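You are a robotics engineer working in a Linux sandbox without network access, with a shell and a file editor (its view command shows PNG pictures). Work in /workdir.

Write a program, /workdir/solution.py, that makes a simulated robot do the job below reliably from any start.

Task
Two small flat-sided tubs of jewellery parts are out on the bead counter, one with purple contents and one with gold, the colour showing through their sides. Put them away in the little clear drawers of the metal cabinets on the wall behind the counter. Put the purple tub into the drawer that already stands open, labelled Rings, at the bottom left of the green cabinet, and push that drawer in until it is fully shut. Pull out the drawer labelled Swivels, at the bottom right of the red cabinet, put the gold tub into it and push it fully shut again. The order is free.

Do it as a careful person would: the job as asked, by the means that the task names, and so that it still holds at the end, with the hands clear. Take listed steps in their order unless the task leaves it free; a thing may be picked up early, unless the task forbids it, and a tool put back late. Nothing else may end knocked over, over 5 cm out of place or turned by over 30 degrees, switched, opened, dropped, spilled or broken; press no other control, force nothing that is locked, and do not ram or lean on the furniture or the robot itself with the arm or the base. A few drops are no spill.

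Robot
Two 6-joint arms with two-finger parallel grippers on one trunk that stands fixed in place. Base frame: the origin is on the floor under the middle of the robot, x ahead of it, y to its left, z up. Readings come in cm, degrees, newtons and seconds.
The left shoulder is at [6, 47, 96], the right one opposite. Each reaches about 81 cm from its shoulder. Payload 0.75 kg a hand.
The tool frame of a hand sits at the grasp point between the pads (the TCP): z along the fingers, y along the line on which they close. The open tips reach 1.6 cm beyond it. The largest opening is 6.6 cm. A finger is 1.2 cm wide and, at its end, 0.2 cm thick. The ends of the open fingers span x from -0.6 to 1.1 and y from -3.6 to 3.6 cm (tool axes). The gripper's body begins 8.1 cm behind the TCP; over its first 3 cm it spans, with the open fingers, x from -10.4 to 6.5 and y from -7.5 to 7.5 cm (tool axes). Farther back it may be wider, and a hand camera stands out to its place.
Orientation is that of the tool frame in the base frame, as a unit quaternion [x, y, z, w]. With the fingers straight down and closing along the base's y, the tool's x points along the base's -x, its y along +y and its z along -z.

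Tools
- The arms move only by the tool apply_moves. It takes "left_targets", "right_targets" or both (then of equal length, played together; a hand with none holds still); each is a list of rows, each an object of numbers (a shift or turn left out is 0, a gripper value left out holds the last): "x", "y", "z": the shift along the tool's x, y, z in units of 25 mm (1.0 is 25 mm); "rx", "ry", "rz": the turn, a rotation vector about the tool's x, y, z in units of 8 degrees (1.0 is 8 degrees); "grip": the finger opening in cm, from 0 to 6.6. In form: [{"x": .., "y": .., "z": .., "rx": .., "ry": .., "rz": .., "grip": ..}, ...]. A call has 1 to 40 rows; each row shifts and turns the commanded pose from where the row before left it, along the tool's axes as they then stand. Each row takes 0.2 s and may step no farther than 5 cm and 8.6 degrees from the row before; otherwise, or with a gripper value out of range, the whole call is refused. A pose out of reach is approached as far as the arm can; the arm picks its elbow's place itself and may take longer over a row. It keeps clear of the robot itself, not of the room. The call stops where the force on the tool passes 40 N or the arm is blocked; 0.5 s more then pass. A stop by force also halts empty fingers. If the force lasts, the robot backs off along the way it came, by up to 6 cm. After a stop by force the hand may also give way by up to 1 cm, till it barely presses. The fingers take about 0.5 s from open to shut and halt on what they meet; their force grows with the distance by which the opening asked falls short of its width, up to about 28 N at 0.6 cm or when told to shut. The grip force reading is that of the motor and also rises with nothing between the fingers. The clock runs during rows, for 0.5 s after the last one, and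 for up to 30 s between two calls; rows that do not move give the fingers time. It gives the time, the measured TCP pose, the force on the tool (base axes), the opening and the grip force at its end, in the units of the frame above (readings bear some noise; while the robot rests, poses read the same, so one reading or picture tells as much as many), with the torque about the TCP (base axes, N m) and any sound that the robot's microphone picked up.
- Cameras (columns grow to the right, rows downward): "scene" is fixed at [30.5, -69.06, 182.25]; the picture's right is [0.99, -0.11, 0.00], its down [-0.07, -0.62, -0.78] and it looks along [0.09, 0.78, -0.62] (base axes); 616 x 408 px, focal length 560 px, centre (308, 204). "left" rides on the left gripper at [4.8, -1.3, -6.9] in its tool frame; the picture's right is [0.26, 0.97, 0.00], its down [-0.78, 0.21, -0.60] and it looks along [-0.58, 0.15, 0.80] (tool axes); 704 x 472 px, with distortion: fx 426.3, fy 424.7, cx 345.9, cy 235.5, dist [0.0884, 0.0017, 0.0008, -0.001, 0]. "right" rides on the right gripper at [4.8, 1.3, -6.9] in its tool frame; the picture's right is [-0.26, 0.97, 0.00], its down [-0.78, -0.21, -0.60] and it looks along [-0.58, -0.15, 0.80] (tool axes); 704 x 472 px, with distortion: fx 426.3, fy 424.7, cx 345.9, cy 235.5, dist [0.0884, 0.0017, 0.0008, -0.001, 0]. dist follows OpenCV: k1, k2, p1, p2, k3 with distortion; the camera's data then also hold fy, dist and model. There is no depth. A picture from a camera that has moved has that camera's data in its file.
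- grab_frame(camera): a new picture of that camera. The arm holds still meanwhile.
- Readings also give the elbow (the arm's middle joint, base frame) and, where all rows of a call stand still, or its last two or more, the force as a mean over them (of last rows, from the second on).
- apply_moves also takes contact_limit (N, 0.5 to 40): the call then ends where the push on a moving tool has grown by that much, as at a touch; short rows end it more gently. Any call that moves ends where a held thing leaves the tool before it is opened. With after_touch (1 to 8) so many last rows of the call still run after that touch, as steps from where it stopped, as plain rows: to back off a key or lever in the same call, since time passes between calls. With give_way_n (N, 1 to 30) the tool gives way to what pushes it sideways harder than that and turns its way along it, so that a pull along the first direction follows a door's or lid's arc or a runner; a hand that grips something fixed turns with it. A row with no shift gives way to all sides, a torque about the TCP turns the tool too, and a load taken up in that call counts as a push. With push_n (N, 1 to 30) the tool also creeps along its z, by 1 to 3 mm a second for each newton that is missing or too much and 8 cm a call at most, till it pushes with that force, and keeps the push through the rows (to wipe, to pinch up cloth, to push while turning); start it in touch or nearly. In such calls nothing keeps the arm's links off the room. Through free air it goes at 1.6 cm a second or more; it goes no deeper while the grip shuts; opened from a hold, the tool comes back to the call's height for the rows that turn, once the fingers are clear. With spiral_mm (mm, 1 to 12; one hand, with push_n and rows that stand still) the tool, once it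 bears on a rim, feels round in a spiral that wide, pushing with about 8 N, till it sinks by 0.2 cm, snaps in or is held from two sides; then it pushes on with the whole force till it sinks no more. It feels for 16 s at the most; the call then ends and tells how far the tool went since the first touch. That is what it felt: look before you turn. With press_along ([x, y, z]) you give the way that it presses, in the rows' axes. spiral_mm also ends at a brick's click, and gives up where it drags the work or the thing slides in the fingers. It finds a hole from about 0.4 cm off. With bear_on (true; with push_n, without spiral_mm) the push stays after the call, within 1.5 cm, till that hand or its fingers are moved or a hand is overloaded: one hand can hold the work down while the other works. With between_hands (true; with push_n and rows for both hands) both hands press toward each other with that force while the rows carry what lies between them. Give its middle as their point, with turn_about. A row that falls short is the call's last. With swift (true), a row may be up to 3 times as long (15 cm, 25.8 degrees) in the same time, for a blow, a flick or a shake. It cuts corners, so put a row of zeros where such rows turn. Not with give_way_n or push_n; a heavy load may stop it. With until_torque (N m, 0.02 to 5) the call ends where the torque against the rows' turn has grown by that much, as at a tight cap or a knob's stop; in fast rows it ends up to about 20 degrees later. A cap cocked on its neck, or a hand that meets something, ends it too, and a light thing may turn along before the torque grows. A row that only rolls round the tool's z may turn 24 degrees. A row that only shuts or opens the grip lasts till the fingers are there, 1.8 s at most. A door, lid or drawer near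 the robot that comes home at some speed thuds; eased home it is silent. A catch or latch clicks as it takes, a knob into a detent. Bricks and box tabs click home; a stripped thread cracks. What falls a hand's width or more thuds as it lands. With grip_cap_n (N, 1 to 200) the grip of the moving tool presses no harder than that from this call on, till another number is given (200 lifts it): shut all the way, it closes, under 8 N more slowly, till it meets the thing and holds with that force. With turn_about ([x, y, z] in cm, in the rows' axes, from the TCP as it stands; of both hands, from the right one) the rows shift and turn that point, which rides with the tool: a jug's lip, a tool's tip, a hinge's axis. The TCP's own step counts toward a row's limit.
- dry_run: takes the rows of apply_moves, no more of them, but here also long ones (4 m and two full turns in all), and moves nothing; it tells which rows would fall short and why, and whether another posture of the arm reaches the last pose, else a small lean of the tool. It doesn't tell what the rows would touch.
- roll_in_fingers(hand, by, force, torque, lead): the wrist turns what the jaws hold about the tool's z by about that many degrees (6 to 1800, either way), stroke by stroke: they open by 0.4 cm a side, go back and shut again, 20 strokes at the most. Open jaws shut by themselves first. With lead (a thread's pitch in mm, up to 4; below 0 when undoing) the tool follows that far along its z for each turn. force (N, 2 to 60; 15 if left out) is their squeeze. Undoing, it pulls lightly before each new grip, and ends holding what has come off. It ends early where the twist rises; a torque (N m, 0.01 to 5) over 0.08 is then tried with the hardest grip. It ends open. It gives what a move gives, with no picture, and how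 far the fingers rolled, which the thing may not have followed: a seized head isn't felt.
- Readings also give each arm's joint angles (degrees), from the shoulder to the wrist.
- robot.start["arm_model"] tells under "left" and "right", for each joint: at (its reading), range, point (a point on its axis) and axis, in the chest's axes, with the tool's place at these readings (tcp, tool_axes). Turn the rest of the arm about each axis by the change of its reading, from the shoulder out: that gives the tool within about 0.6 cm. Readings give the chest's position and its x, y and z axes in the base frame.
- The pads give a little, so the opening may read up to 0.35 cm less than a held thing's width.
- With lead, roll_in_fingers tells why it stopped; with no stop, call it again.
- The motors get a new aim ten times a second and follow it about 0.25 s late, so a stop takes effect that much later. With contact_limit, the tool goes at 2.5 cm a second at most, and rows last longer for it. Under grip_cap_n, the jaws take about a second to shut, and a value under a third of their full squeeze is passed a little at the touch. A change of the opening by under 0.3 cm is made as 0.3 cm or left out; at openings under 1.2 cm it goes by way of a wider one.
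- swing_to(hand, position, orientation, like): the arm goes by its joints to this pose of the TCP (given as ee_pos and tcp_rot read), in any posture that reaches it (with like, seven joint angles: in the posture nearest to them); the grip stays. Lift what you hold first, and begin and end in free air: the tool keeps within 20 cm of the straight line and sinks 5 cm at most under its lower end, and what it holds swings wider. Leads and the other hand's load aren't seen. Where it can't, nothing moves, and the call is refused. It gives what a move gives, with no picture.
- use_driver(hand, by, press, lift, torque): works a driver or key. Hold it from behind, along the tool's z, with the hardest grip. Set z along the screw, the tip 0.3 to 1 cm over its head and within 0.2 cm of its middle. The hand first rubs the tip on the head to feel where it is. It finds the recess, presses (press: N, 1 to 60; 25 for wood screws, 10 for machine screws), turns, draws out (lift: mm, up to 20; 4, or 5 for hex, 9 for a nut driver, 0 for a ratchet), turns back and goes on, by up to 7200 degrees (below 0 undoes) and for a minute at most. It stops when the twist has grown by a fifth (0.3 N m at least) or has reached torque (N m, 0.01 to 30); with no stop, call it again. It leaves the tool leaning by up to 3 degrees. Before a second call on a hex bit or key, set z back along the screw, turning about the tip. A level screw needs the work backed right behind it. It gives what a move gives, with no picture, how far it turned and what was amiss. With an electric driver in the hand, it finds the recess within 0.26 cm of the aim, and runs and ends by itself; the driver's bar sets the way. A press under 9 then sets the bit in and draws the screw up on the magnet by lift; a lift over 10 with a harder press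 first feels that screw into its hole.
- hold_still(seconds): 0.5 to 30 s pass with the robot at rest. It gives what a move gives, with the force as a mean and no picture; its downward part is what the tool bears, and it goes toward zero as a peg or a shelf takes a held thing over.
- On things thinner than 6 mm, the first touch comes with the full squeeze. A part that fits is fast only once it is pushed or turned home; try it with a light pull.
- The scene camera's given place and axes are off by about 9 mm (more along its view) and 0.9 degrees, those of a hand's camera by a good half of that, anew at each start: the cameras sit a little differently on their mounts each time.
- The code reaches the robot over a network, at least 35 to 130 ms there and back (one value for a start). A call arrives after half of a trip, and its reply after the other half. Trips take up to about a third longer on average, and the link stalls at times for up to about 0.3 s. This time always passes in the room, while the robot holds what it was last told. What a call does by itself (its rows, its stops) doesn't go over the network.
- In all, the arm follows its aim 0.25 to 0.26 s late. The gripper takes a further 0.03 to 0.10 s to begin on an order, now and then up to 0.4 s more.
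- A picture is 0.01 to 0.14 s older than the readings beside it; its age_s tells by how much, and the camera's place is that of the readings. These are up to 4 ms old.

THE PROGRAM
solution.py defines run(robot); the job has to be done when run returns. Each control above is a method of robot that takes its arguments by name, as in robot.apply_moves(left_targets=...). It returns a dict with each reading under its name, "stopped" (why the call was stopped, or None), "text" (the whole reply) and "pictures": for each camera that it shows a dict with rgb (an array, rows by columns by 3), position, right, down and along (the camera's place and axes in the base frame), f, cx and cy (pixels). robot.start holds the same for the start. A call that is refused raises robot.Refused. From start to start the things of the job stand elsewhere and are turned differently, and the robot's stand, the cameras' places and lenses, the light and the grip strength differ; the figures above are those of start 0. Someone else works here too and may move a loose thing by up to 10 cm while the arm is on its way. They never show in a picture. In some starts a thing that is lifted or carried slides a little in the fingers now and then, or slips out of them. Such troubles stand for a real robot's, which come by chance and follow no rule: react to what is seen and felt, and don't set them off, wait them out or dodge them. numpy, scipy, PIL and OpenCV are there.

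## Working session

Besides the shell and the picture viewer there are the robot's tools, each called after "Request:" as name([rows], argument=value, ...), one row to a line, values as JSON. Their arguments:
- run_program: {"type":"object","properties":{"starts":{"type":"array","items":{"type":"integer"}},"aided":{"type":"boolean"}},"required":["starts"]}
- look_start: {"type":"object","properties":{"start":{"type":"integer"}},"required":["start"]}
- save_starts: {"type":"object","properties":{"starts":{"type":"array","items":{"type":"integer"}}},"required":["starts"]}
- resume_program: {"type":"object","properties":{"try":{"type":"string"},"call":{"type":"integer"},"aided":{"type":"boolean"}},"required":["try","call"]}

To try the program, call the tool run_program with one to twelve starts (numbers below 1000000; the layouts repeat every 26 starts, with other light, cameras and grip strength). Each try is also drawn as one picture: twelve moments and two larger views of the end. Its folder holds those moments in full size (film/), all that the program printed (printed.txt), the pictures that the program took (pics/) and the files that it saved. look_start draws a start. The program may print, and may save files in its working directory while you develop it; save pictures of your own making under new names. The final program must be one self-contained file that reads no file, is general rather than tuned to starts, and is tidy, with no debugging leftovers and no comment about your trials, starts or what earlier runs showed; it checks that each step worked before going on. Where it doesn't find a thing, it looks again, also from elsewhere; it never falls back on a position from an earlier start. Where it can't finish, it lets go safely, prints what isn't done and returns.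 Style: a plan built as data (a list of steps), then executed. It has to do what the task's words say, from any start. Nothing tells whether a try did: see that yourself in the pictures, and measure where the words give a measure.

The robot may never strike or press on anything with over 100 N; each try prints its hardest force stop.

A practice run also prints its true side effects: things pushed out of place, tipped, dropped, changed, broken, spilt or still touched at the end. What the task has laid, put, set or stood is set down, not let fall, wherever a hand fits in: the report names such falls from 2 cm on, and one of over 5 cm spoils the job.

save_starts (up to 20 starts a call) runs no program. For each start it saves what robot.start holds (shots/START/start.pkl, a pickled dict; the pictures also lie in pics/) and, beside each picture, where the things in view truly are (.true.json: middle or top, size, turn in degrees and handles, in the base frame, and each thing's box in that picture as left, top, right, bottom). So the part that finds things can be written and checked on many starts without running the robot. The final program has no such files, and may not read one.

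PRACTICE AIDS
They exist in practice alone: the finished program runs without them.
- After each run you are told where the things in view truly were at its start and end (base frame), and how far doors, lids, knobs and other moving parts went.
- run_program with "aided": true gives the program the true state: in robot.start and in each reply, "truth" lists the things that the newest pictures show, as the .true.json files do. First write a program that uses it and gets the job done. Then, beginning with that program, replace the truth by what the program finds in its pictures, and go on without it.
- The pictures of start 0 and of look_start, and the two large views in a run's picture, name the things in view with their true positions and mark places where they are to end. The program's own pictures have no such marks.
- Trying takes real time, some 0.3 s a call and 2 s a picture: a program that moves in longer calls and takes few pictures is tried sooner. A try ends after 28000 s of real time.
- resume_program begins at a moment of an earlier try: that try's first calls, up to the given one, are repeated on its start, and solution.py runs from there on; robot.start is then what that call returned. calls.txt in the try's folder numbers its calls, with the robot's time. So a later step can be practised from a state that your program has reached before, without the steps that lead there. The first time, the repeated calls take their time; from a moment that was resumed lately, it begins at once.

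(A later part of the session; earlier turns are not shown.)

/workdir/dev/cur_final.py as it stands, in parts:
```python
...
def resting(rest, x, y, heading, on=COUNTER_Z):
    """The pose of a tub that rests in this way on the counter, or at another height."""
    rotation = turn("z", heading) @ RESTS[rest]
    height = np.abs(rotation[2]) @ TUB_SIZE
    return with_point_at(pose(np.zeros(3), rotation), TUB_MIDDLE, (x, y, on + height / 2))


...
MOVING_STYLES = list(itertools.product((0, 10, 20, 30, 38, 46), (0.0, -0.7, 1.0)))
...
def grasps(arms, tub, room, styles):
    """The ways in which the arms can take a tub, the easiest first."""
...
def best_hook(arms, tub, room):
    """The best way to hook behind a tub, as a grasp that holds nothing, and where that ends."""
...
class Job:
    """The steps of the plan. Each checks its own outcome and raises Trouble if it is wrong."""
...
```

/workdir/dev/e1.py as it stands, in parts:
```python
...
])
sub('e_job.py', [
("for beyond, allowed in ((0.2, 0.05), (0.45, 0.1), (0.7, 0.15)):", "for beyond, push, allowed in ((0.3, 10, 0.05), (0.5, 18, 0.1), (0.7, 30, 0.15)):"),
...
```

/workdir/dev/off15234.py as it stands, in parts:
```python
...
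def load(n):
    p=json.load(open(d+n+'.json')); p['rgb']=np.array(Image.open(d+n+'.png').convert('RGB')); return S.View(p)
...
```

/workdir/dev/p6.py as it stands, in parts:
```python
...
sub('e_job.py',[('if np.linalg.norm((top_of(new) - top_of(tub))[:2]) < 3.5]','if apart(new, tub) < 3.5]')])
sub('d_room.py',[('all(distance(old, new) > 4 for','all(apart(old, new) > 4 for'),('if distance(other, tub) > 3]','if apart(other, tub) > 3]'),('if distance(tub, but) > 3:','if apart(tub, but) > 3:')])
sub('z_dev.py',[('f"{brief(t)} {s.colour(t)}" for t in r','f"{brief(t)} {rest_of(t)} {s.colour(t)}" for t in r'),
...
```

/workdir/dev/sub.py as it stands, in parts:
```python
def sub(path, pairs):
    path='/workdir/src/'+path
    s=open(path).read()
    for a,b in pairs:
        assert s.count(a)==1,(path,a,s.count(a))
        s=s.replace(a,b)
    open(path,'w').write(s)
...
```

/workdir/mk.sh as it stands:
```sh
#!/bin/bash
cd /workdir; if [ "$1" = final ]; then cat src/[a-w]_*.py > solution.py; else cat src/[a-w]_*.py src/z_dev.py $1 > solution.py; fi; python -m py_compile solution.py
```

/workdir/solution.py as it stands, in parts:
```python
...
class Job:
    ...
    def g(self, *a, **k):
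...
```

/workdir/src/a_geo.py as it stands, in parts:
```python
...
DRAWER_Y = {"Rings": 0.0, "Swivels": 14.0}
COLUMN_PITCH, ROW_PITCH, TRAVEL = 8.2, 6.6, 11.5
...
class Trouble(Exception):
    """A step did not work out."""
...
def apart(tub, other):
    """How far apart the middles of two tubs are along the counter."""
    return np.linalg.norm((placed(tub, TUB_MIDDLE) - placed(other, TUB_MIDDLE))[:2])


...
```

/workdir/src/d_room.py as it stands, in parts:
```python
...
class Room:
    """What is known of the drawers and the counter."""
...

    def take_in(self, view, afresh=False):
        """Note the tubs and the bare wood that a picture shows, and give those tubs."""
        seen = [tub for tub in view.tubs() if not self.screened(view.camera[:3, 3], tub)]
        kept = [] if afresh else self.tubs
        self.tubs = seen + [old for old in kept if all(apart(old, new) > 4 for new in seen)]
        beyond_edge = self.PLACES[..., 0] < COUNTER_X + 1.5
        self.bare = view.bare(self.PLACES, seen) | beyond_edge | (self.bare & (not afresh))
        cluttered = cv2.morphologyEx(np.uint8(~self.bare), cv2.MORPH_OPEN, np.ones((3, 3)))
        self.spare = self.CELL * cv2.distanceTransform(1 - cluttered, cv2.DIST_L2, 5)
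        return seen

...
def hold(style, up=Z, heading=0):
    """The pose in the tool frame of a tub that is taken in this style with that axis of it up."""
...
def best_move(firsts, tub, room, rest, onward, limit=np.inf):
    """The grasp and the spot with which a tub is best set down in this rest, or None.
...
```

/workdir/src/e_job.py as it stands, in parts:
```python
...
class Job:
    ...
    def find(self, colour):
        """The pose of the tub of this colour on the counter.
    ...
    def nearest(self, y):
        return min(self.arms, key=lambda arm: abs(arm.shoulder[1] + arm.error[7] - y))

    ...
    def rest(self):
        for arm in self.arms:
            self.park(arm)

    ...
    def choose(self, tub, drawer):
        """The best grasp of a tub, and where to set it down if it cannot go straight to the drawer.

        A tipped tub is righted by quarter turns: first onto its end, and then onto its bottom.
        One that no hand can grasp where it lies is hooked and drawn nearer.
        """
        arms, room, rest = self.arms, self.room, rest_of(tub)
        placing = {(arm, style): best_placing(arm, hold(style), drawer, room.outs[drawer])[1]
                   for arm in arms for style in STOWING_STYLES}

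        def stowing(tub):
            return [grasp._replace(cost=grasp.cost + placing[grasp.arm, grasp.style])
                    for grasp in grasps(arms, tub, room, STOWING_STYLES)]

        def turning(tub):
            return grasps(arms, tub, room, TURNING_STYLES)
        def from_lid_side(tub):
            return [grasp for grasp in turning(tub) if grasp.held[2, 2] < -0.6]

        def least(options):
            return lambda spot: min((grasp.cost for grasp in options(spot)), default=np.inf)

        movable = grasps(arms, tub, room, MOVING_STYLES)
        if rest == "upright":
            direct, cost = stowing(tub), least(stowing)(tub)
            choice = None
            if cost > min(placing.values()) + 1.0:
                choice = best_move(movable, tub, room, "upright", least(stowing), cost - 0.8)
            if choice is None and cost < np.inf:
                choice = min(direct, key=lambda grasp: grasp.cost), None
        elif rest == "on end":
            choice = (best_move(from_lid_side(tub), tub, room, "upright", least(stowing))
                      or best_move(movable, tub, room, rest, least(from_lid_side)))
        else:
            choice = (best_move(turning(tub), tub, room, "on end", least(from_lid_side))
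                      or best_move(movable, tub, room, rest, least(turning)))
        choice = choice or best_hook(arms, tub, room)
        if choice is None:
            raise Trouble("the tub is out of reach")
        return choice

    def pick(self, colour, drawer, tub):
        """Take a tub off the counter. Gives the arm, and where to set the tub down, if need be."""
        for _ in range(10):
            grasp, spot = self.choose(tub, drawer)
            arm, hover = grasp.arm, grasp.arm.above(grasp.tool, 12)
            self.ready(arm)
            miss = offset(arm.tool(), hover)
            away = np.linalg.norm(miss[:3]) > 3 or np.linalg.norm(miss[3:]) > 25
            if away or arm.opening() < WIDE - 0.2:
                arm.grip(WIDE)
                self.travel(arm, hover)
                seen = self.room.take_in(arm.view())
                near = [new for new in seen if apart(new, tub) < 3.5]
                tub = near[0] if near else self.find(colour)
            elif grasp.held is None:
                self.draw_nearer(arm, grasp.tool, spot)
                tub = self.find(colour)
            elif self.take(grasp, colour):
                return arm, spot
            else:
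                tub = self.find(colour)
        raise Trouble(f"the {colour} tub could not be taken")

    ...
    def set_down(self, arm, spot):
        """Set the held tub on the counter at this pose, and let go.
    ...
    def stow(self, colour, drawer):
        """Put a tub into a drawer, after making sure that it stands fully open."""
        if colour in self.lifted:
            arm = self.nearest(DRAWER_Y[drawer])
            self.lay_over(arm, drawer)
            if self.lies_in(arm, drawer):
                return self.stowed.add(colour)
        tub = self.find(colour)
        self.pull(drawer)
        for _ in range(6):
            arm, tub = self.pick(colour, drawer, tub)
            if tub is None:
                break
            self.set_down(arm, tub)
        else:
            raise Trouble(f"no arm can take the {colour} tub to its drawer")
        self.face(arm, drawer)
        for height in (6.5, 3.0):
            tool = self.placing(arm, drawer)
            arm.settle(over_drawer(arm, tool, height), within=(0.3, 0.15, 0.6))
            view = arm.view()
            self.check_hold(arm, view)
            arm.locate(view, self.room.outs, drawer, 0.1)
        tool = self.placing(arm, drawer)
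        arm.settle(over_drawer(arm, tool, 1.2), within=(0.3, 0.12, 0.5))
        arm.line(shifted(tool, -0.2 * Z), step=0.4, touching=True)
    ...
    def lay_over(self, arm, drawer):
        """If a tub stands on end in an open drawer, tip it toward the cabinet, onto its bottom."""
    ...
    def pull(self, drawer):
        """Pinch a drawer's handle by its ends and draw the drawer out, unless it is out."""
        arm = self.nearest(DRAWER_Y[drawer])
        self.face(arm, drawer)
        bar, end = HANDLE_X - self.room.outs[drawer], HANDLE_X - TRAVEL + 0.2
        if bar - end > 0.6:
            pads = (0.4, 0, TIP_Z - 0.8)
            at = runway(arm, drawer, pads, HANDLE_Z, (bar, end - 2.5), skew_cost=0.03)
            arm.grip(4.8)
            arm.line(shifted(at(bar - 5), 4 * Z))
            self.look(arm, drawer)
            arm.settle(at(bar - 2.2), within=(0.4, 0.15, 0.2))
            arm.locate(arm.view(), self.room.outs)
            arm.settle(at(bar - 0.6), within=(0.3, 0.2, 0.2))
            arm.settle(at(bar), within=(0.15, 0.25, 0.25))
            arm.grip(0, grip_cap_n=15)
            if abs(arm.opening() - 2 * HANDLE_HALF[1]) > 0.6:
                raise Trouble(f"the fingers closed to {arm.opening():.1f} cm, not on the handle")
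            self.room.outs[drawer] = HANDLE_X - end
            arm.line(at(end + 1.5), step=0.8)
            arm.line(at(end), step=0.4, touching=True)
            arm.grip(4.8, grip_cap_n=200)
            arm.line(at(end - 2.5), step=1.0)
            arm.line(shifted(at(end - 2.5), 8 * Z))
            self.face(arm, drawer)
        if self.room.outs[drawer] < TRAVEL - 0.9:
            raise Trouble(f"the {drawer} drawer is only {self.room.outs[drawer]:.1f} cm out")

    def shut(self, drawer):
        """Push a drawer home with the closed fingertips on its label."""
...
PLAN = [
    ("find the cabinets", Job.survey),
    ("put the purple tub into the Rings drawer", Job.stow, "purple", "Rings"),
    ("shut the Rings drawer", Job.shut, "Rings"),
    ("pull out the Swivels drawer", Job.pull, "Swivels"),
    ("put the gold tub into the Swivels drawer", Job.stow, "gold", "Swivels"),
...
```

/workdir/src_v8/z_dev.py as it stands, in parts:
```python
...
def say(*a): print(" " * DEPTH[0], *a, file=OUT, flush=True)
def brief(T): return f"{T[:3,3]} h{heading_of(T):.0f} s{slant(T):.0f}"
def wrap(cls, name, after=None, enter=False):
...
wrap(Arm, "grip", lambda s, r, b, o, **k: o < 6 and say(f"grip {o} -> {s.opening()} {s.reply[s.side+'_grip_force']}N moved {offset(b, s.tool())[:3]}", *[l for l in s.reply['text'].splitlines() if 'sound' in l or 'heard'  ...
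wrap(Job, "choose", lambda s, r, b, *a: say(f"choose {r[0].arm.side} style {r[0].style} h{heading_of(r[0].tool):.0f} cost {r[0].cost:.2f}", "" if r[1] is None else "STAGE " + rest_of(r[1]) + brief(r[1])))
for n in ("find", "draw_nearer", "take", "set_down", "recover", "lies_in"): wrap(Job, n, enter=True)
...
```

Request:
run_program(starts=[23,24,5,12])

```text
start 23: the program ran to its end; ended at 304 s after 154 calls; force stops 1, the hardest at 40 N; side effects: none; picture: runs/061_start23/film.png
truly, at the start (base frame, cm): rings tub middle [38.8, -0.6, 87.4], turned -8.0 degrees; rings compartment top [59.6, 2.2, 98.8], turned -90.0 degrees; rings drawer middle [61.4, 2.2, 100.4], slid to 11.5 (shut 0.0, open 11.5); swivels drawer middle [72.9, 16.2, 100.4], slid to 0.0 (shut 0.0, open 11.5); swivels tub middle [38.4, 8.1, 87.4], turned -93.0 degrees; kettle lid middle [41.1, -28.5, 107.5], turned to -0.0 degrees (shut 0.0, open 82.0); kettle middle [41.0, -31.3, 97.4], turned -90.0 degrees; kettle switch middle [31.3, -33.7, 89.8], turned to 0.0 degrees (shut 0.0, open 14.0); portion cup middle [44.1, 34.0, 89.3], turned 0.0 degrees; sequin spoon middle [44.1, 44.0, 86.7], turned 0.0 degrees; sequin bowl middle [46.1, 58.0, 88.8], turned 0.0 degrees; kettle base middle [41.0, -28.2, 87.1], turned -90.0 degrees; spare jar cap middle [38.0, 76.0, 94.1], turned -90.0 degrees; portion cup middle [44.1, 25.0, 89.3], turned 0.0 degrees; spare jar middle [38.0, 76.0, 90.2], turned -90.0 degrees; chains tub middle [70.1, 40.8, 113.5], turned -92.0 degrees
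truly, at the end (base frame, cm): rings tub middle [70.5, 1.4, 100.3], turned 88.0 degrees; rings drawer middle [72.9, 2.2, 100.4], slid to -0.0 (shut 0.0, open 11.5); swivels drawer middle [72.9, 16.2, 100.4], slid to -0.0 (shut 0.0, open 11.5); swivels tub middle [71.4, 16.0, 100.3], turned -93.0 degrees; swivels compartment top [71.1, 16.2, 98.8], turned -90.0 degrees; kettle lid middle [41.1, -28.5, 107.5], turned to -0.0 degrees (shut 0.0, open 82.0); kettle middle [41.0, -31.3, 97.4], turned -90.0 degrees; kettle switch middle [31.3, -33.7, 89.8], turned to 0.0 degrees (shut 0.0, open 14.0); portion cup middle [44.1, 34.0, 89.3], turned 0.0 degrees; chains tub middle [70.1, 40.8, 113.5], turned -92.0 degrees; seals tub middle [70.1, -38.8, 113.5], turned -87.0 degrees; kettle base middle [41.0, -28.2, 87.1], turned -90.0 degrees; portion cup middle [44.1, 25.0, 89.3], turned 0.0 degrees; nibs tub middle [70.1, 32.6, 126.7], turned -88.0 degrees; tubes drawer middle [72.9, 40.8, 120.2], slid to -0.0 (shut 0.0, open 11.5); cords tub middle [70.1, 32.6, 113.5], turned -94.0 degrees
truly, parts that move: rings drawer slides from 0 (shut) to 115 (open) mm: 115 at the start, -0 to 115 on the way, -0 at the end; swivels drawer slides from 0 (shut) to 115 (open) mm: 0 at the start, 0 to 114.2 on the way, -0 at the end; kettle lid turns from 0 (shut) to 82 (open) degrees: -0 at the start, -0 to -0 on the way, -0 at the end; kettle switch turns from 0 (shut) to 14 (open) degrees: 0 at the start, 0 to 0 on the way, 0 at the end; snow drawer slides from 0 (shut) to 115 (open) mm: -0 at the start, -0 to -0 on the way, -0 at the end; wax drawer slides from 0 (shut) to 115 (open) mm: 0 at the start, 0 to 0 on the way, 0 at the end; crowns drawer slides from 0 (shut) to 115 (open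) mm: 0 at the start, 0 to 0 on the way, 0 at the end; suns drawer slides from 0 (shut) to 115 (open) mm: 0 at the start, 0 to 0 on the way, 0 at the end
Both tubs are put away and both drawers are shut.

start 24: the program ran to its end; ended at 297 s after 152 calls; force stops 0; side effects: none; picture: runs/061_start24/film.png
truly, at the start (base frame, cm): rings tub middle [36.6, -18.8, 87.4], turned -92.0 degrees; rings compartment top [59.6, -12.8, 98.8], turned -90.0 degrees; rings drawer middle [61.4, -12.8, 100.4], slid to 11.5 (shut 0.0, open 11.5); swivels drawer middle [72.9, 1.2, 100.4], slid to 0.0 (shut 0.0, open 11.5); swivels tub middle [39.1, -10.9, 87.4], turned 178.0 degrees; kettle lid middle [41.1, -43.5, 107.5], turned to -0.0 degrees (shut 0.0, open 82.0); kettle middle [41.0, -46.3, 97.4], turned -90.0 degrees; kettle switch middle [31.3, -48.7, 89.8], turned to 0.0 degrees (shut 0.0, open 14.0); spare jar cap middle [38.0, 61.0, 94.1], turned -90.0 degrees; sequin bowl middle [42.4, 43.0, 88.8], turned 0.0 degrees; spare jar middle [38.0, 61.0, 90.2], turned -90.0 degrees; kettle base middle [41.0, -43.2, 87.1], turned -90.0 degrees; glass gravel jar cap middle [38.0, 73.0, 94.1], turned -90.0 degrees; sequin spoon middle [40.4, 29.0, 86.7], turned 0.0 degrees; glass gravel jar middle [38.0, 73.0, 90.2], turned -90.0 degrees; frames tub middle [70.1, -45.6, 113.5], turned -94.0 degrees
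truly, at the end (base frame, cm): rings tub middle [70.7, -12.8, 100.3], turned 92.0 degrees; rings drawer middle [72.9, -12.8, 100.4], slid to -0.0 (shut 0.0, open 11.5); swivels drawer middle [72.9, 1.2, 100.4], slid to -0.0 (shut 0.0, open 11.5); swivels tub middle [71.1, 1.3, 100.3], turned -83.0 degrees; kettle lid middle [41.1, -43.5, 107.5], turned to -0.0 degrees (shut 0.0, open 82.0); kettle middle [41.0, -46.3, 97.4], turned -90.0 degrees; kettle switch middle [31.3, -48.7, 89.8], turned to 0.0 degrees (shut 0.0, open 14.0); sequin bowl middle [42.4, 43.0, 88.8], turned 0.0 degrees; kettle base middle [41.0, -43.2, 87.1], turned -90.0 degrees; berries tub middle [70.1, -45.6, 120.1], turned -87.0 degrees; wings tub middle [70.1, -45.6, 126.7], turned -92.0 degrees; frames tub middle [70.1, -45.6, 113.5], turned -94.0 degrees; fins tub middle [70.1, -53.8, 126.7], turned -92.0 degrees; flowers tub middle [70.1, -37.4, 120.1], turned -90.0 degrees; seals tub middle [70.1, -53.8, 113.5], turned -87.0 degrees; paws tub middle [70.1, -37.4, 126.7], turned -91.0 degrees
truly, parts that move: rings drawer slides from 0 (shut) to 115 (open) mm: 115 at the start, -0 to 115 on the way, -0 at the end; swivels drawer slides from 0 (shut) to 115 (open) mm: 0 at the start, 0 to 112.9 on the way, -0 at the end; kettle lid turns from 0 (shut) to 82 (open) degrees: -0 at the start, -0 to -0 on the way, -0 at the end; kettle switch turns from 0 (shut) to 14 (open) degrees: 0 at the start, 0 to 0 on the way, 0 at the end; snow drawer slides from 0 (shut) to 115 (open) mm: -0 at the start, -0 to -0 on the way, -0 at the end; wax drawer slides from 0 (shut) to 115 (open) mm: 0 at the start, 0 to 0 on the way, 0 at the end; crowns drawer slides from 0 (shut) to 115 (open) mm: 0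 at the start, 0 to 0 on the way, 0 at the end; suns drawer slides from 0 (shut) to 115 (open) mm: 0 at the start, 0 to 0 on the way, 0 at the end
Both tubs are put away and both drawers are shut.

start 5: the program ran to its end; ended at 326 s after 169 calls; force stops 0; side effects: none; picture: runs/061_start5/film.png
truly, at the start (base frame, cm): rings tub middle [33.4, 15.2, 87.4], turned -124.0 degrees; rings compartment top [59.6, 12.2, 98.8], turned -90.0 degrees; rings drawer middle [61.4, 12.2, 100.4], slid to 11.5 (shut 0.0, open 11.5); swivels drawer middle [72.9, 26.2, 100.4], slid to 0.0 (shut 0.0, open 11.5); swivels tub middle [40.6, 26.1, 87.4], turned -91.0 degrees; kettle lid middle [41.1, -18.5, 107.5], turned to -0.0 degrees (shut 0.0, open 82.0); kettle switch middle [31.3, -23.7, 89.8], turned to 0.0 degrees (shut 0.0, open 14.0); kettle middle [41.0, -21.3, 97.4], turned -90.0 degrees; portion cup middle [45.5, 35.0, 89.3], turned 0.0 degrees; portion cup middle [45.5, 44.0, 89.3], turned 0.0 degrees; kettle base middle [41.0, -18.2, 87.1], turned -90.0 degrees; drops tub middle [70.1, 34.4, 120.1], turned -92.0 degrees; bugles tub middle [70.1, 26.2, 120.1], turned -92.0 degrees; numbers tub middle [70.1, 26.2, 126.7], turned -87.0 degrees; loops tub middle [70.1, 34.4, 113.5], turned -91.0 degrees; tabs tub middle [70.1, 26.2, 113.5], turned -89.0 degrees
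truly, at the end (base frame, cm): rings tub middle [70.4, 12.2, 100.3], turned -90.0 degrees; rings drawer middle [72.9, 12.2, 100.4], slid to -0.0 (shut 0.0, open 11.5); swivels drawer middle [72.9, 26.2, 100.4], slid to -0.0 (shut 0.0, open 11.5); swivels tub middle [69.7, 26.2, 100.3], turned 90.0 degrees; swivels compartment top [71.1, 26.2, 98.8], turned -90.0 degrees; kettle lid middle [41.1, -18.5, 107.5], turned to -0.0 degrees (shut 0.0, open 82.0); portion cup middle [45.5, 44.0, 89.3], turned 0.0 degrees; portion cup middle [45.5, 35.0, 89.3], turned 0.0 degrees; tubes tub middle [70.1, 50.8, 120.1], turned -91.0 degrees; sequin spoon middle [45.5, 54.0, 86.7], turned 0.0 degrees; staples tub middle [70.1, 50.8, 126.7], turned -93.0 degrees; chains tub middle [70.1, 50.8, 113.5], turned -92.0 degrees; nibs tub middle [70.1, 42.6, 126.7], turned -88.0 degrees; kettle middle [41.0, -21.3, 97.4], turned -90.0 degrees; cords tub middle [70.1, 42.6, 113.5], turned -94.0 degrees; kettle switch middle [31.3, -23.7, 89.8], turned to 0.0 degrees (shut 0.0, open 14.0)
truly, parts that move: rings drawer slides from 0 (shut) to 115 (open) mm: 115 at the start, -0 to 115 on the way, -0 at the end; swivels drawer slides from 0 (shut) to 115 (open) mm: 0 at the start, 0 to 113 on the way, -0 at the end; kettle lid turns from 0 (shut) to 82 (open) degrees: -0 at the start, -0 to -0 on the way, -0 at the end; kettle switch turns from 0 (shut) to 14 (open) degrees: 0 at the start, 0 to 0 on the way, 0 at the end; snow drawer slides from 0 (shut) to 115 (open) mm: -0 at the start, -0 to -0 on the way, -0 at the end; wax drawer slides from 0 (shut) to 115 (open) mm: 0 at the start, 0 to 0 on the way, 0 at the end; crowns drawer slides from 0 (shut) to 115 (open) mm: 0 at the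 start, 0 to 0 on the way, 0 at the end; suns drawer slides from 0 (shut) to 115 (open) mm: 0 at the start, 0 to 0 on the way, 0 at the end
Both tubs are put away and both drawers are shut.

start 12: the program ran to its end; ended at 194 s after 102 calls; force stops 0; side effects: rings tub was dropped, not set down; picture: runs/061_start12/film.png
truly, at the start (base frame, cm): rings tub middle [28.7, -1.2, 87.4], turned -22.0 degrees; rings compartment top [59.6, -2.8, 98.8], turned -90.0 degrees; rings drawer middle [61.4, -2.8, 100.4], slid to 11.5 (shut 0.0, open 11.5); swivels drawer middle [72.9, 11.2, 100.4], slid to 0.0 (shut 0.0, open 11.5); swivels tub middle [35.3, 15.1, 87.4], turned -130.0 degrees; kettle lid middle [41.1, -33.5, 107.5], turned to -0.0 degrees (shut 0.0, open 82.0); kettle middle [41.0, -36.3, 97.4], turned -90.0 degrees; kettle switch middle [31.3, -38.7, 89.8], turned to 0.0 degrees (shut 0.0, open 14.0); sequin bowl middle [47.1, 53.0, 88.8], turned 0.0 degrees; spare jar cap middle [38.0, 71.0, 94.1], turned -90.0 degrees; kettle base middle [41.0, -33.2, 87.1], turned -90.0 degrees; sequin spoon middle [45.1, 39.0, 86.7], turned 0.0 degrees; portion cup middle [45.1, 29.0, 89.3], turned 0.0 degrees; spare jar middle [38.0, 71.0, 90.2], turned -90.0 degrees; lockets tub middle [70.1, 44.0, 113.5], turned -88.0 degrees; seals tub middle [70.1, -43.8, 113.5], turned -87.0 degrees
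truly, at the end (base frame, cm): rings tub middle [56.6, -10.0, 87.4], turned -40.0 degrees; rings compartment top [59.6, -2.8, 98.8], turned -90.0 degrees; rings drawer middle [61.4, -2.8, 100.4], slid to 11.5 (shut 0.0, open 11.5); swivels drawer middle [72.9, 11.2, 100.4], slid to 0.0 (shut 0.0, open 11.5); swivels tub middle [35.3, 15.1, 87.4], turned -130.0 degrees; kettle lid middle [41.1, -33.5, 107.5], turned to -0.0 degrees (shut 0.0, open 82.0); kettle middle [41.0, -36.3, 97.4], turned -90.0 degrees; kettle switch middle [31.3, -38.7, 89.8], turned to 0.0 degrees (shut 0.0, open 14.0); spare jar cap middle [38.0, 71.0, 94.1], turned -90.0 degrees; sequin bowl middle [47.1, 53.0, 88.8], turned 0.0 degrees; kettle base middle [41.0, -33.2, 87.1], turned -90.0 degrees; fins tub middle [70.1, -43.8, 126.7], turned -92.0 degrees; tacks tub middle [70.1, 44.0, 126.7], turned -92.0 degrees; moons tub middle [70.1, 52.2, 120.1], turned -93.0 degrees; seals tub middle [70.1, -43.8, 113.5], turned -87.0 degrees; washers tub middle [70.1, 52.2, 126.7], turned -91.0 degrees
truly, parts that move: rings drawer slides from 0 (shut) to 115 (open) mm: 115 at the start, 115 to 115 on the way, 115 at the end; swivels drawer slides from 0 (shut) to 115 (open) mm: 0 at the start, 0 to 0 on the way, 0 at the end; kettle lid turns from 0 (shut) to 82 (open) degrees: -0 at the start, -0 to -0 on the way, -0 at the end; kettle switch turns from 0 (shut) to 14 (open) degrees: 0 at the start, 0 to 0 on the way, 0 at the end; snow drawer slides from 0 (shut) to 115 (open) mm: -0 at the start, -0 to -0 on the way, -0 at the end; wax drawer slides from 0 (shut) to 115 (open) mm: 0 at the start, 0 to 0 on the way, 0 at the end; crowns drawer slides from 0 (shut) to 115 (open) mm: 0 at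 the start, 0 to 0 on the way, 0 at the end; suns drawer slides from 0 (shut) to 115 (open) mm: 0 at the start, 0 to 0 on the way, 0 at the end
Trying to put the purple tub into the Rings drawer: the tub slipped out of the fingers.
Trying to put the purple tub into the Rings drawer: the tub is out of reach.
Trying to put the purple tub into the Rings drawer: the tub is out of reach.
Trying to put the purple tub into the Rings drawer: the tub is out of reach.
Trying to put the purple tub into the Rings drawer: the tub is out of reach.
Trying to put the purple tub into the Rings drawer: the tub is out of reach.
Not done: put the purple tub into the Rings drawer; shut the Rings drawer; pull out the Swivels drawer; put the gold tub into the Swivels drawer; shut the Swivels drawer.
```

```bash
cd /workdir; cut -c1-200 runs/061_start12/dev.txt | head -70; grep -n -B4 -A2 STOP runs/061_start23/dev.txt | cut -c1-200; grep -c draw_nearer runs/061_start*/dev.txt
```

```text
 > survey
 > stow purple Rings
  > find purple
   #0 scene tubs [35.29 17.87 88.47] h138 s0 upright gold [28.53  1.18 88.91] h68 s0 upright purple
  > pull Rings
   #1 t23 locate Rings 11.47 n450 0.71 corr [-0.44  1.91  0.77 -0.19 -3.27  0.32]
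  HOOK [28.53  1.18 88.91] h68 s0 left [28.12 -4.   88.93] h-95 s142 cost 0.7
  #2 t35 locate Rings 11.48 n414 0.69 corr [-0.12  0.51 -0.69 -3.19  1.87 -0.46]
  #3 left tubs [28.57  1.35 88.62] h67 s0 upright None
  HOOK [28.57  1.35 88.62] h67 s0 left [28.15 -3.85 88.5 ] h-95 s150 cost 0.4
  > draw_nearer left
   grip 3.0 -> 2.99 0.1N moved [-0.03  0.04  0.02]
   touch miss [-0.17 -0.2  -0.24  0.45  0.48 -0.61] F [7.6, -12.4, -3.8] tip [29.    4.52 87.38]
  > find purple
   #4 scene tubs [29.54  8.52 89.06] h55 s0 upright purple
  choose right style (10, 1.0) h55 cost 2.92 
  #5 right tubs [29.88  9.22 88.36] h55 s0 upright None
  choose right style (10, 1.0) h55 cost 2.90 
  > take purple
   settle miss [-0.2   0.32  1.07  0.97  0.22  0.37]
   #6 lid n84 0.98 change [ 0.07  0.06  0.09 -0.76  0.13  0.05] at [29.95  9.29 88.45] h55 s1
   grip 0 -> 4.61 23.1N moved [-0.07 -0.   -0.04]
   DRAWN [29.89  9.21 92.37] h56 s0 -> [ 0. -3.  0.] strain 0.21 0.03s
   #7 held n82 0.92 change [-0.1  -0.03  0.24  0.06  2.52  0.23] op 4.61
  STOP stopped in row 11 (right hand): the held thing left the tool; the commanded pose is now the measured one [2.8, 0.7, 3.8] [-3.7, -6.5, -4.6]
  !  the tub slipped out of the fingers
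 > recover
 > stow purple Rings
  #8 t101 locate Rings 11.46 n466 0.72 corr [-0.01  0.03 -0.01 -0.06 -0.02 -0.06]
  #8 tipped 0.00 at [ 53.3   -1.43 101.92] h135 s90 change [-1.53 -1.43 -0.03  0.    0.   -0.31]
  #8 tipped 0.00 at [ 56.23   1.33 101.98] h135 s90 change [-0.01  1.33  0.03  0.    0.    0.31]
  #8 tipped 0.00 at [ 57.62   1.32 101.97] h135 s90 change [-0.02  1.32  0.02  0.    0.    1.01]
  #8 tipped 0.00 at [ 59.59   1.37 102.01] h135 s90 change [ 0.55  1.37  0.06  0.    0.   -0.28]
  > lies_in right Rings
   #9 t104 locate Rings 11.46 n426 0.70 corr [ 0.01  0.01 -0.01  0.02  0.02 -0.08]
   #9 lid n18 0.21 change [ 2.18 -0.    0.1  -0.02 -0.36  0.1 ] at [ 62.54  -0.   101.55] h0 s0
   #10 t107 locate Rings 11.46 n463 0.69 corr [-0.02  0.02  0.   -0.02 -0.07  0.05]
   #10 lid n18 0.21 change [ 2.47 -0.    0.11  0.01 -0.37 -0.09] at [ 62.83  -0.   101.56] h-0 s0
  > find purple
   #11 scene tubs [56.3  -7.48 88.86] h51 s0 upright purple
  > pull Rings
   #12 t112 locate Rings 11.46 n447 0.71 corr [-0.01 -0.   -0.01 -0.05  0.05  0.02]
  !  the tub is out of reach
 > recover
 > stow purple Rings
  #13 t119 locate Rings 11.46 n417 0.69 corr [ 0.01 -0.02  0.01 -0.08 -0.05  0.  ]
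  #13 tipped 0.00 at [ 53.26  -1.42 101.91] h135 s90 change [-1.57 -1.42 -0.04  0.    0.   -0.49]
  #13 tipped 0.00 at [ 56.21   1.3  101.98] h135 s90 change [-0.02  1.3   0.03  0.    0.    0.93]
  #13 tipped 0.00 at [ 57.61   1.33 101.98] h135 s90 change [-0.02  1.33  0.03  0.    0.    1.01]
  #13 tipped 0.00 at [ 59.42   1.37 102.  ] h135 s90 change [ 0.39  1.37  0.05  0.    0.   -0.81]
  > lies_in right Rings
   #14 t122 locate Rings 11.46 n424 0.69 corr [-0.01  0.01  0.03  0.08  0.04 -0.03]
   #14 lid n18 0.21 change [ 2.19 -0.    0.1   0.02 -0.36 -0.13] at [ 62.55  -0.   101.55] h-0 s0
   #15 t125 locate Rings 11.49 n496 0.69 corr [ 0.01  0.01 -0.01  0.03 -0.05  0.01]
   #15 lid n41 0.48 change [ 2.53 -1.63  0.18 -0.08 -0.33  0.23] at [ 62.86  -1.63 101.63] h0 s0
  > find purple
   #16 scene tubs [56.3  -7.48 88.86] h51 s0 upright purple
  > pull Rings
   #17 t129 locate Rings 11.46 n421 0.69 corr [-0.01 -0.02 -0.01 -0.07 -0.   -0.  ]
  !  the tub is out of reach
 > recover
 > stow purple Rings
  #18 t136 locate Rings 11.46 n411 0.69 corr [ 0.   -0.01  0.    0.02  0.03 -0.05]
  #18 tipped 0.00 at [ 53.16  -1.34 101.91] h135 s90 change [-1.67 -1.34 -0.04  0.    0.   -2.68]
  #18 tipped 0.00 at [ 56.22   1.3  101.98] h135 s90 change [-0.02  1.3   0.03  0.    0.    0.89]
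  #18 tipped 0.00 at [ 57.62   1.33 101.98] h135 s90 change [-0.02  1.33  0.03  0.    0.    0.52]
  #18 tipped 0.00 at [ 59.33   1.38 102.  ] h135 s90 change [ 0.3   1.38  0.05  0.    0.   -1.32]
  > lies_in right Rings
   #19 t139 locate Rings 11.47 n428 0.70 corr [ 0.04  0.01  0.    0.05 -0.02 -0.03]
   #19 lid n18 0.21 change [ 2.21 -0.    0.1   0.02 -0.36 -0.15] at [ 62.56  -0.   101.55] h-0 s0
41-   #15 lid n86 1.00 change [-1.24 -0.87 -0.08  0.17 -1.12 -2.21] at [ 59.1   -0.87 101.37] h-2 s1
42- > shut Rings
43-  #16 t139 locate Rings 11.47 n522 0.71 corr [ 0.05 -0.03  0.02 -0.13 -0.02 -0.  ]
44-  grip 0 -> 0.0 25.2N moved [-0.02 -0.   -0.04]
45:  STOP stopped in row 12 (left hand): the force on the tool passed its limit at 40 N (the readings are from after the stop); the commanded pose is now the me [3.5, -4.8, 0.4] [1.1, 0.0, 0.4]
46-  touch miss [ 0.35  0.31  0.05  0.29 -0.82 -0.19] F [3.5, -4.8, 0.4] tip [ 65.31  -0.25 101.99]
47-  #17 t156 locate Rings 0.01 n284 0.70 corr [ 0.01 -0.17 -0.18  0.18  0.18 -0.28]
runs/061_start12/dev.txt:1
runs/061_start23/dev.txt:2
runs/061_start24/dev.txt:2
runs/061_start5/dev.txt:2
```

View /workdir/runs/061_start12/film.png

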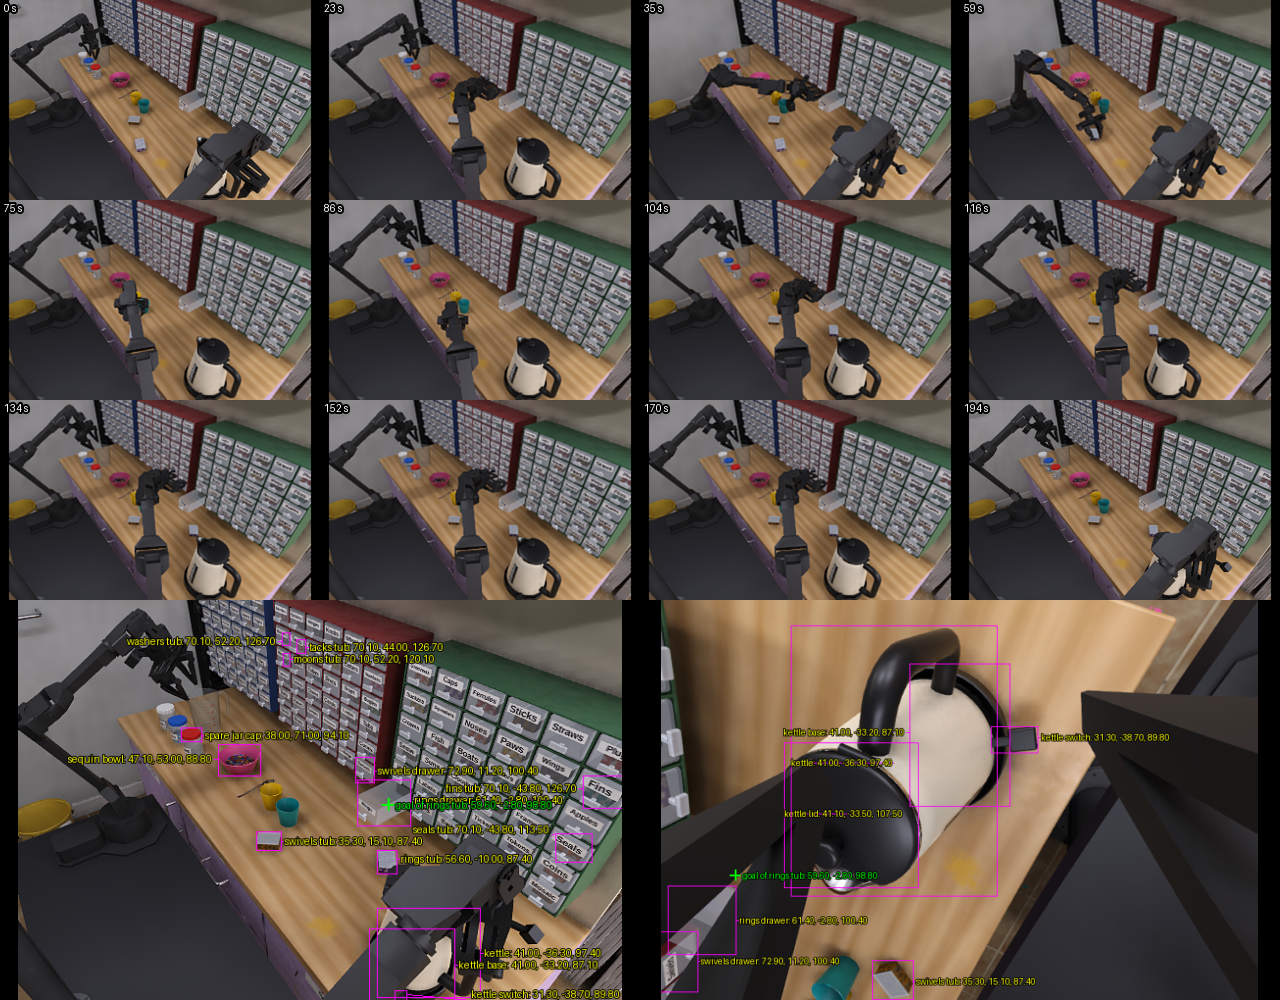

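```bash
cd /workdir; ./mk.sh final; cp solution.py dev/cur_final.py; cat > dev/cover2.py <<'E'
import pickle, glob, sys, numpy as np, itertools, multiprocessing as mp
sys.path.insert(0,'/workdir/dev')
import cur_final as S
start=pickle.load(open(sorted(glob.glob('/workdir/shots/*/start.pkl'))[0],'rb'))
class R: start=start
def one(a):
    x,y,seed=a; rng=np.random.default_rng(seed)
    job=S.Job(R); yr=rng.choice([-22.8,-12.8,-2.8,2.2,7.2,12.2,17.2])
    for arm in job.arms: arm.error[7]=-yr
    job.room.spare[:]=20
    drawer='Rings' if seed%2 else 'Swivels'
    job.room.outs={'Rings':11.5*(drawer=='Rings'),'Swivels':11.5*(drawer=='Swivels')}
    tub=S.resting('upright',x,y,rng.uniform(0,360)); job.room.tubs=[tub]
    if S.grasps(job.arms,tub,job.room,S.MOVING_STYLES): return x,y,'G'
    if S.best_hook(job.arms,tub,job.room): return x,y,'H'
    job.room.outs[drawer]=0
    if S.grasps(job.arms,tub,job.room,S.MOVING_STYLES): return x,y,'g'
    if S.best_hook(job.arms,tub,job.room): return x,y,'h'
    return x,y,'.'
xs,ys=(42,46,49,52,55,58,61,64),(-18,-12,-6,0,7,14,22,30)
N=10
jobs=[(x,y,i*N+k) for i,(x,y) in enumerate(itertools.product(xs,ys)) for k in range(N)]
with mp.Pool(8) as p: res=p.map(one,jobs)
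print('x\\y',*[f'{y:^10}' for y in ys])
for x in xs: print(x,' ',*[''.join(sorted(r[2] for r in res if r[:2]==(x,y))) for y in ys])
E
python dev/cover2.py; cat > dev/why12.py <<'E'
import pickle, glob, sys, numpy as np, itertools
sys.path.insert(0,'/workdir/dev')
import cur_final as S
from cur_final import *
start=pickle.load(open(sorted(glob.glob('/workdir/shots/*/start.pkl'))[0],'rb'))
class R: start=start
job=S.Job(R)
for arm in job.arms: arm.error[7]=2.8
job.room.spare[:]=20
tub=resting('upright',56.4,-7.3,51); job.room.tubs=[tub]
for out in (11.5,0):
    job.room.outs['Rings']=out
    print(out,[(g.arm.side,g.style,round(g.cost,1)) for g in grasps(job.arms,tub,job.room,MOVING_STYLES)], best_hook(job.arms,tub,job.room) is not None)
E
python dev/why12.py; grep -h "slipped\|left the tool" runs/*/printed.txt runs/*/dev.txt 2>/dev/null | sort | uniq -c | sort -rn | head -5
```

```text
x\y    -18        -12         -6         0          7          14         22         30    
42   ..GGGGGGGG GGGGGGGGGG GGGGGGGGGG GGGGGGGGGG GGGGGGGGGG GGGGGGGGGG GGGGGGGGGG GGGGGGGGGG
46   .....GGGGG GGGGGGGGGH GGGGGGGGGH GGGGGGGGGG GGGGGGGGGG GGGGGGGGGG GGGGGGGGGG GGGGGGGGGG
49   ......GGGG GGGGGGGGGG GGGGGGGGGG GGGGGGGGGg GGGGGGGGGg GGGGGGGGGH GGGGGGGGGG GGGGGGGGGG
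52   ....GGHHHH ..GGGGGGGH GGGGGGGHgh GGGGGHHggg GGGGGGHHgg GGGGGGGGgg GGGGGGGGGG GGGGGGGGGG
55   .....GGGGG ....GGGGGG .GGGGGGggh GGGGGGHghh GGGGGGGggh GGGGGGGGGh GGGGGGGGGG GGGGGGGGGG
58   .......GGG ..GGGGGGgg GGGHHggghh .GGHHHgggg GGGGggghhh .GGGHggggg .GGGGGGHHg GGGGGGGGGG
61   .........G .........g ......GGGg ...GGggggg .....ggggg ..GGGggggg ...GGGGGgg ....GGGGGg
64   .......... ........gg ......Gggg ......GGgg .........g .........G .....GGGgg ......GGGg
11.5 [] False
0 [] True
     16 Trying to put the purple tub into the Rings drawer: the tub slipped out of the fingers.
     16   !  the tub slipped out of the fingers
     11    !  the tub slipped out of the fingers
     10 Trying to put the gold tub into the Swivels drawer: the tub slipped out of the fingers.
      2  TROUBLE the tub slipped out of the fingers
```

```bash
cd /workdir/dev; python - <<'E'
from sub import *
sub('e_job.py',[
('''        A tipped tub is righted by quarter turns: first onto its end, and then onto its bottom.
        One that no hand can grasp where it lies is hooked and drawn nearer.
        """''','''        A tipped tub is righted by quarter turns: first onto its end, and then onto its bottom.
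        One that no hand can grasp where it lies is hooked and drawn nearer. Else it gives None.
        """'''),
('hold(style), drawer, room.outs[drawer])[1]','hold(style), drawer, TRAVEL)[1]'),
('''            direct, cost = stowing(tub), least(stowing)(tub)
            choice = None
''','''            direct = stowing(tub) if room.is_open(drawer) else []
            choice, cost = None, min((grasp.cost for grasp in direct), default=np.inf)
'''),
('''        choice = choice or best_hook(arms, tub, room)
        if choice is None:
            raise Trouble("the tub is out of reach")
        return choice
''','''        return choice or best_hook(arms, tub, room)
'''),
('''        """Take a tub off the counter. Gives the arm, and where to set the tub down, if need be."""
        for _ in range(10):
            grasp, spot = self.choose(tub, drawer)
''','''        """Take a tub off the counter. Gives the arm, and where to set the tub down, if need be.

        If no hand gets at the tub past the open drawer, that is shut for the while.
        """
        for _ in range(14):
            choice = self.choose(tub, drawer)
            if choice is None and self.room.is_open(drawer):
                self.shut(drawer)
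                choice = self.choose(tub, drawer)
            if choice is None:
                raise Trouble(f"the {colour} tub is out of reach")
            grasp, spot = choice
'''),
('''            arm = self.nearest(DRAWER_Y[drawer])
            self.lay_over(arm, drawer)
''','''            arm = self.nearest(DRAWER_Y[drawer])
            self.pull(drawer)
            self.lay_over(arm, drawer)
'''),
('''            self.set_down(arm, tub)
        else:
''','''            self.set_down(arm, tub)
            if not self.room.is_open(drawer):
                self.pull(drawer)
        else:
'''),
('''        if self.room.outs[drawer] < TRAVEL - 0.9:
''','''        if not self.room.is_open(drawer):
'''),
])
sub('d_room.py',[('''    def take_in(self, view''','''    def is_open(self, drawer):
        return self.outs[drawer] >= TRAVEL - 0.9

    def take_in(self, view''')])
sub('z_dev.py',[('''wrap(Job, "choose", lambda s, r, b, *a: say(f"choose''','''wrap(Job, "choose", lambda s, r, b, *a: say("choose NONE") if r is None else say(f"choose''')])
E
cat > x_far.py <<'E'

# Test: park a tub far back beside the drawer before the job.
def park_far(job, colour, drawer):
    yr = round(-job.arms[0].error[7])
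    tub = job.find(colour)
    rng = np.random.default_rng(int(abs(tub[0, 3]) * 10))
    if drawer == "Rings":
        job.shut(drawer)
    room, free = job.room, Room.free_spots
    def barred(spot):
        room.outs[drawer] = TRAVEL
        keep, room.tubs = room.tubs, [t for t in room.tubs if apart(t, tub) > 3] + [spot]
        bad = not grasps(job.arms, spot, room, MOVING_STYLES) and best_hook(job.arms, spot, room) is None
        room.outs[drawer], room.tubs = 0.0, keep
        return bad
    spots = [resting("upright", rng.uniform(52, 59), DRAWER_Y[drawer] + rng.uniform(-8, 8), rng.uniform(0, 180)) for _ in range(60)]
    spots = [s for s in spots if barred(s)]
    say("SPOTS", len(spots))
    _choose = Job.choose
    Room.free_spots = lambda *a: spots
    Job.choose = lambda s, t, d: best_move(grasps(s.arms, t, room, MOVING_STYLES), t, room, "upright", lambda spot: 0)
    try:
        arm, spot = job.pick(colour, drawer, tub)
        say("PARK", brief(spot))
        job.set_down(arm, spot)
    finally:
        Room.free_spots, Job.choose = free, _choose
    job.rest()
    if drawer == "Rings":
        job.pull(drawer)
PLAN.insert(3, ("park gold", park_far, "gold", "Swivels"))
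PLAN.insert(1, ("park purple", park_far, "purple", "Rings"))
E
cd ..; ./mk.sh dev/x_far.py; grep -n "call\|slip\|left the" runs/061_start12/calls.txt | head; sed -n 40,62p runs/061_start12/calls.txt | cut -c1-150
```

```text
40 98.7 s apply_moves
41 99.5 s apply_moves
42 101.2 s apply_moves
43 101.4 s grab_frame
44 104.5 s apply_moves
45 104.6 s grab_frame
46 107.2 s apply_moves
47 107.3 s grab_frame
48 109.0 s grab_frame
49 111.8 s apply_moves
50 111.9 s grab_frame
51 114.7 s apply_moves
52 116.5 s apply_moves
53 117.3 s apply_moves
54 118.6 s apply_moves
55 118.7 s grab_frame
56 121.9 s apply_moves
57 122.0 s grab_frame
58 124.6 s apply_moves
59 124.7 s grab_frame
60 126.2 s grab_frame
61 128.8 s apply_moves
62 128.9 s grab_frame
```

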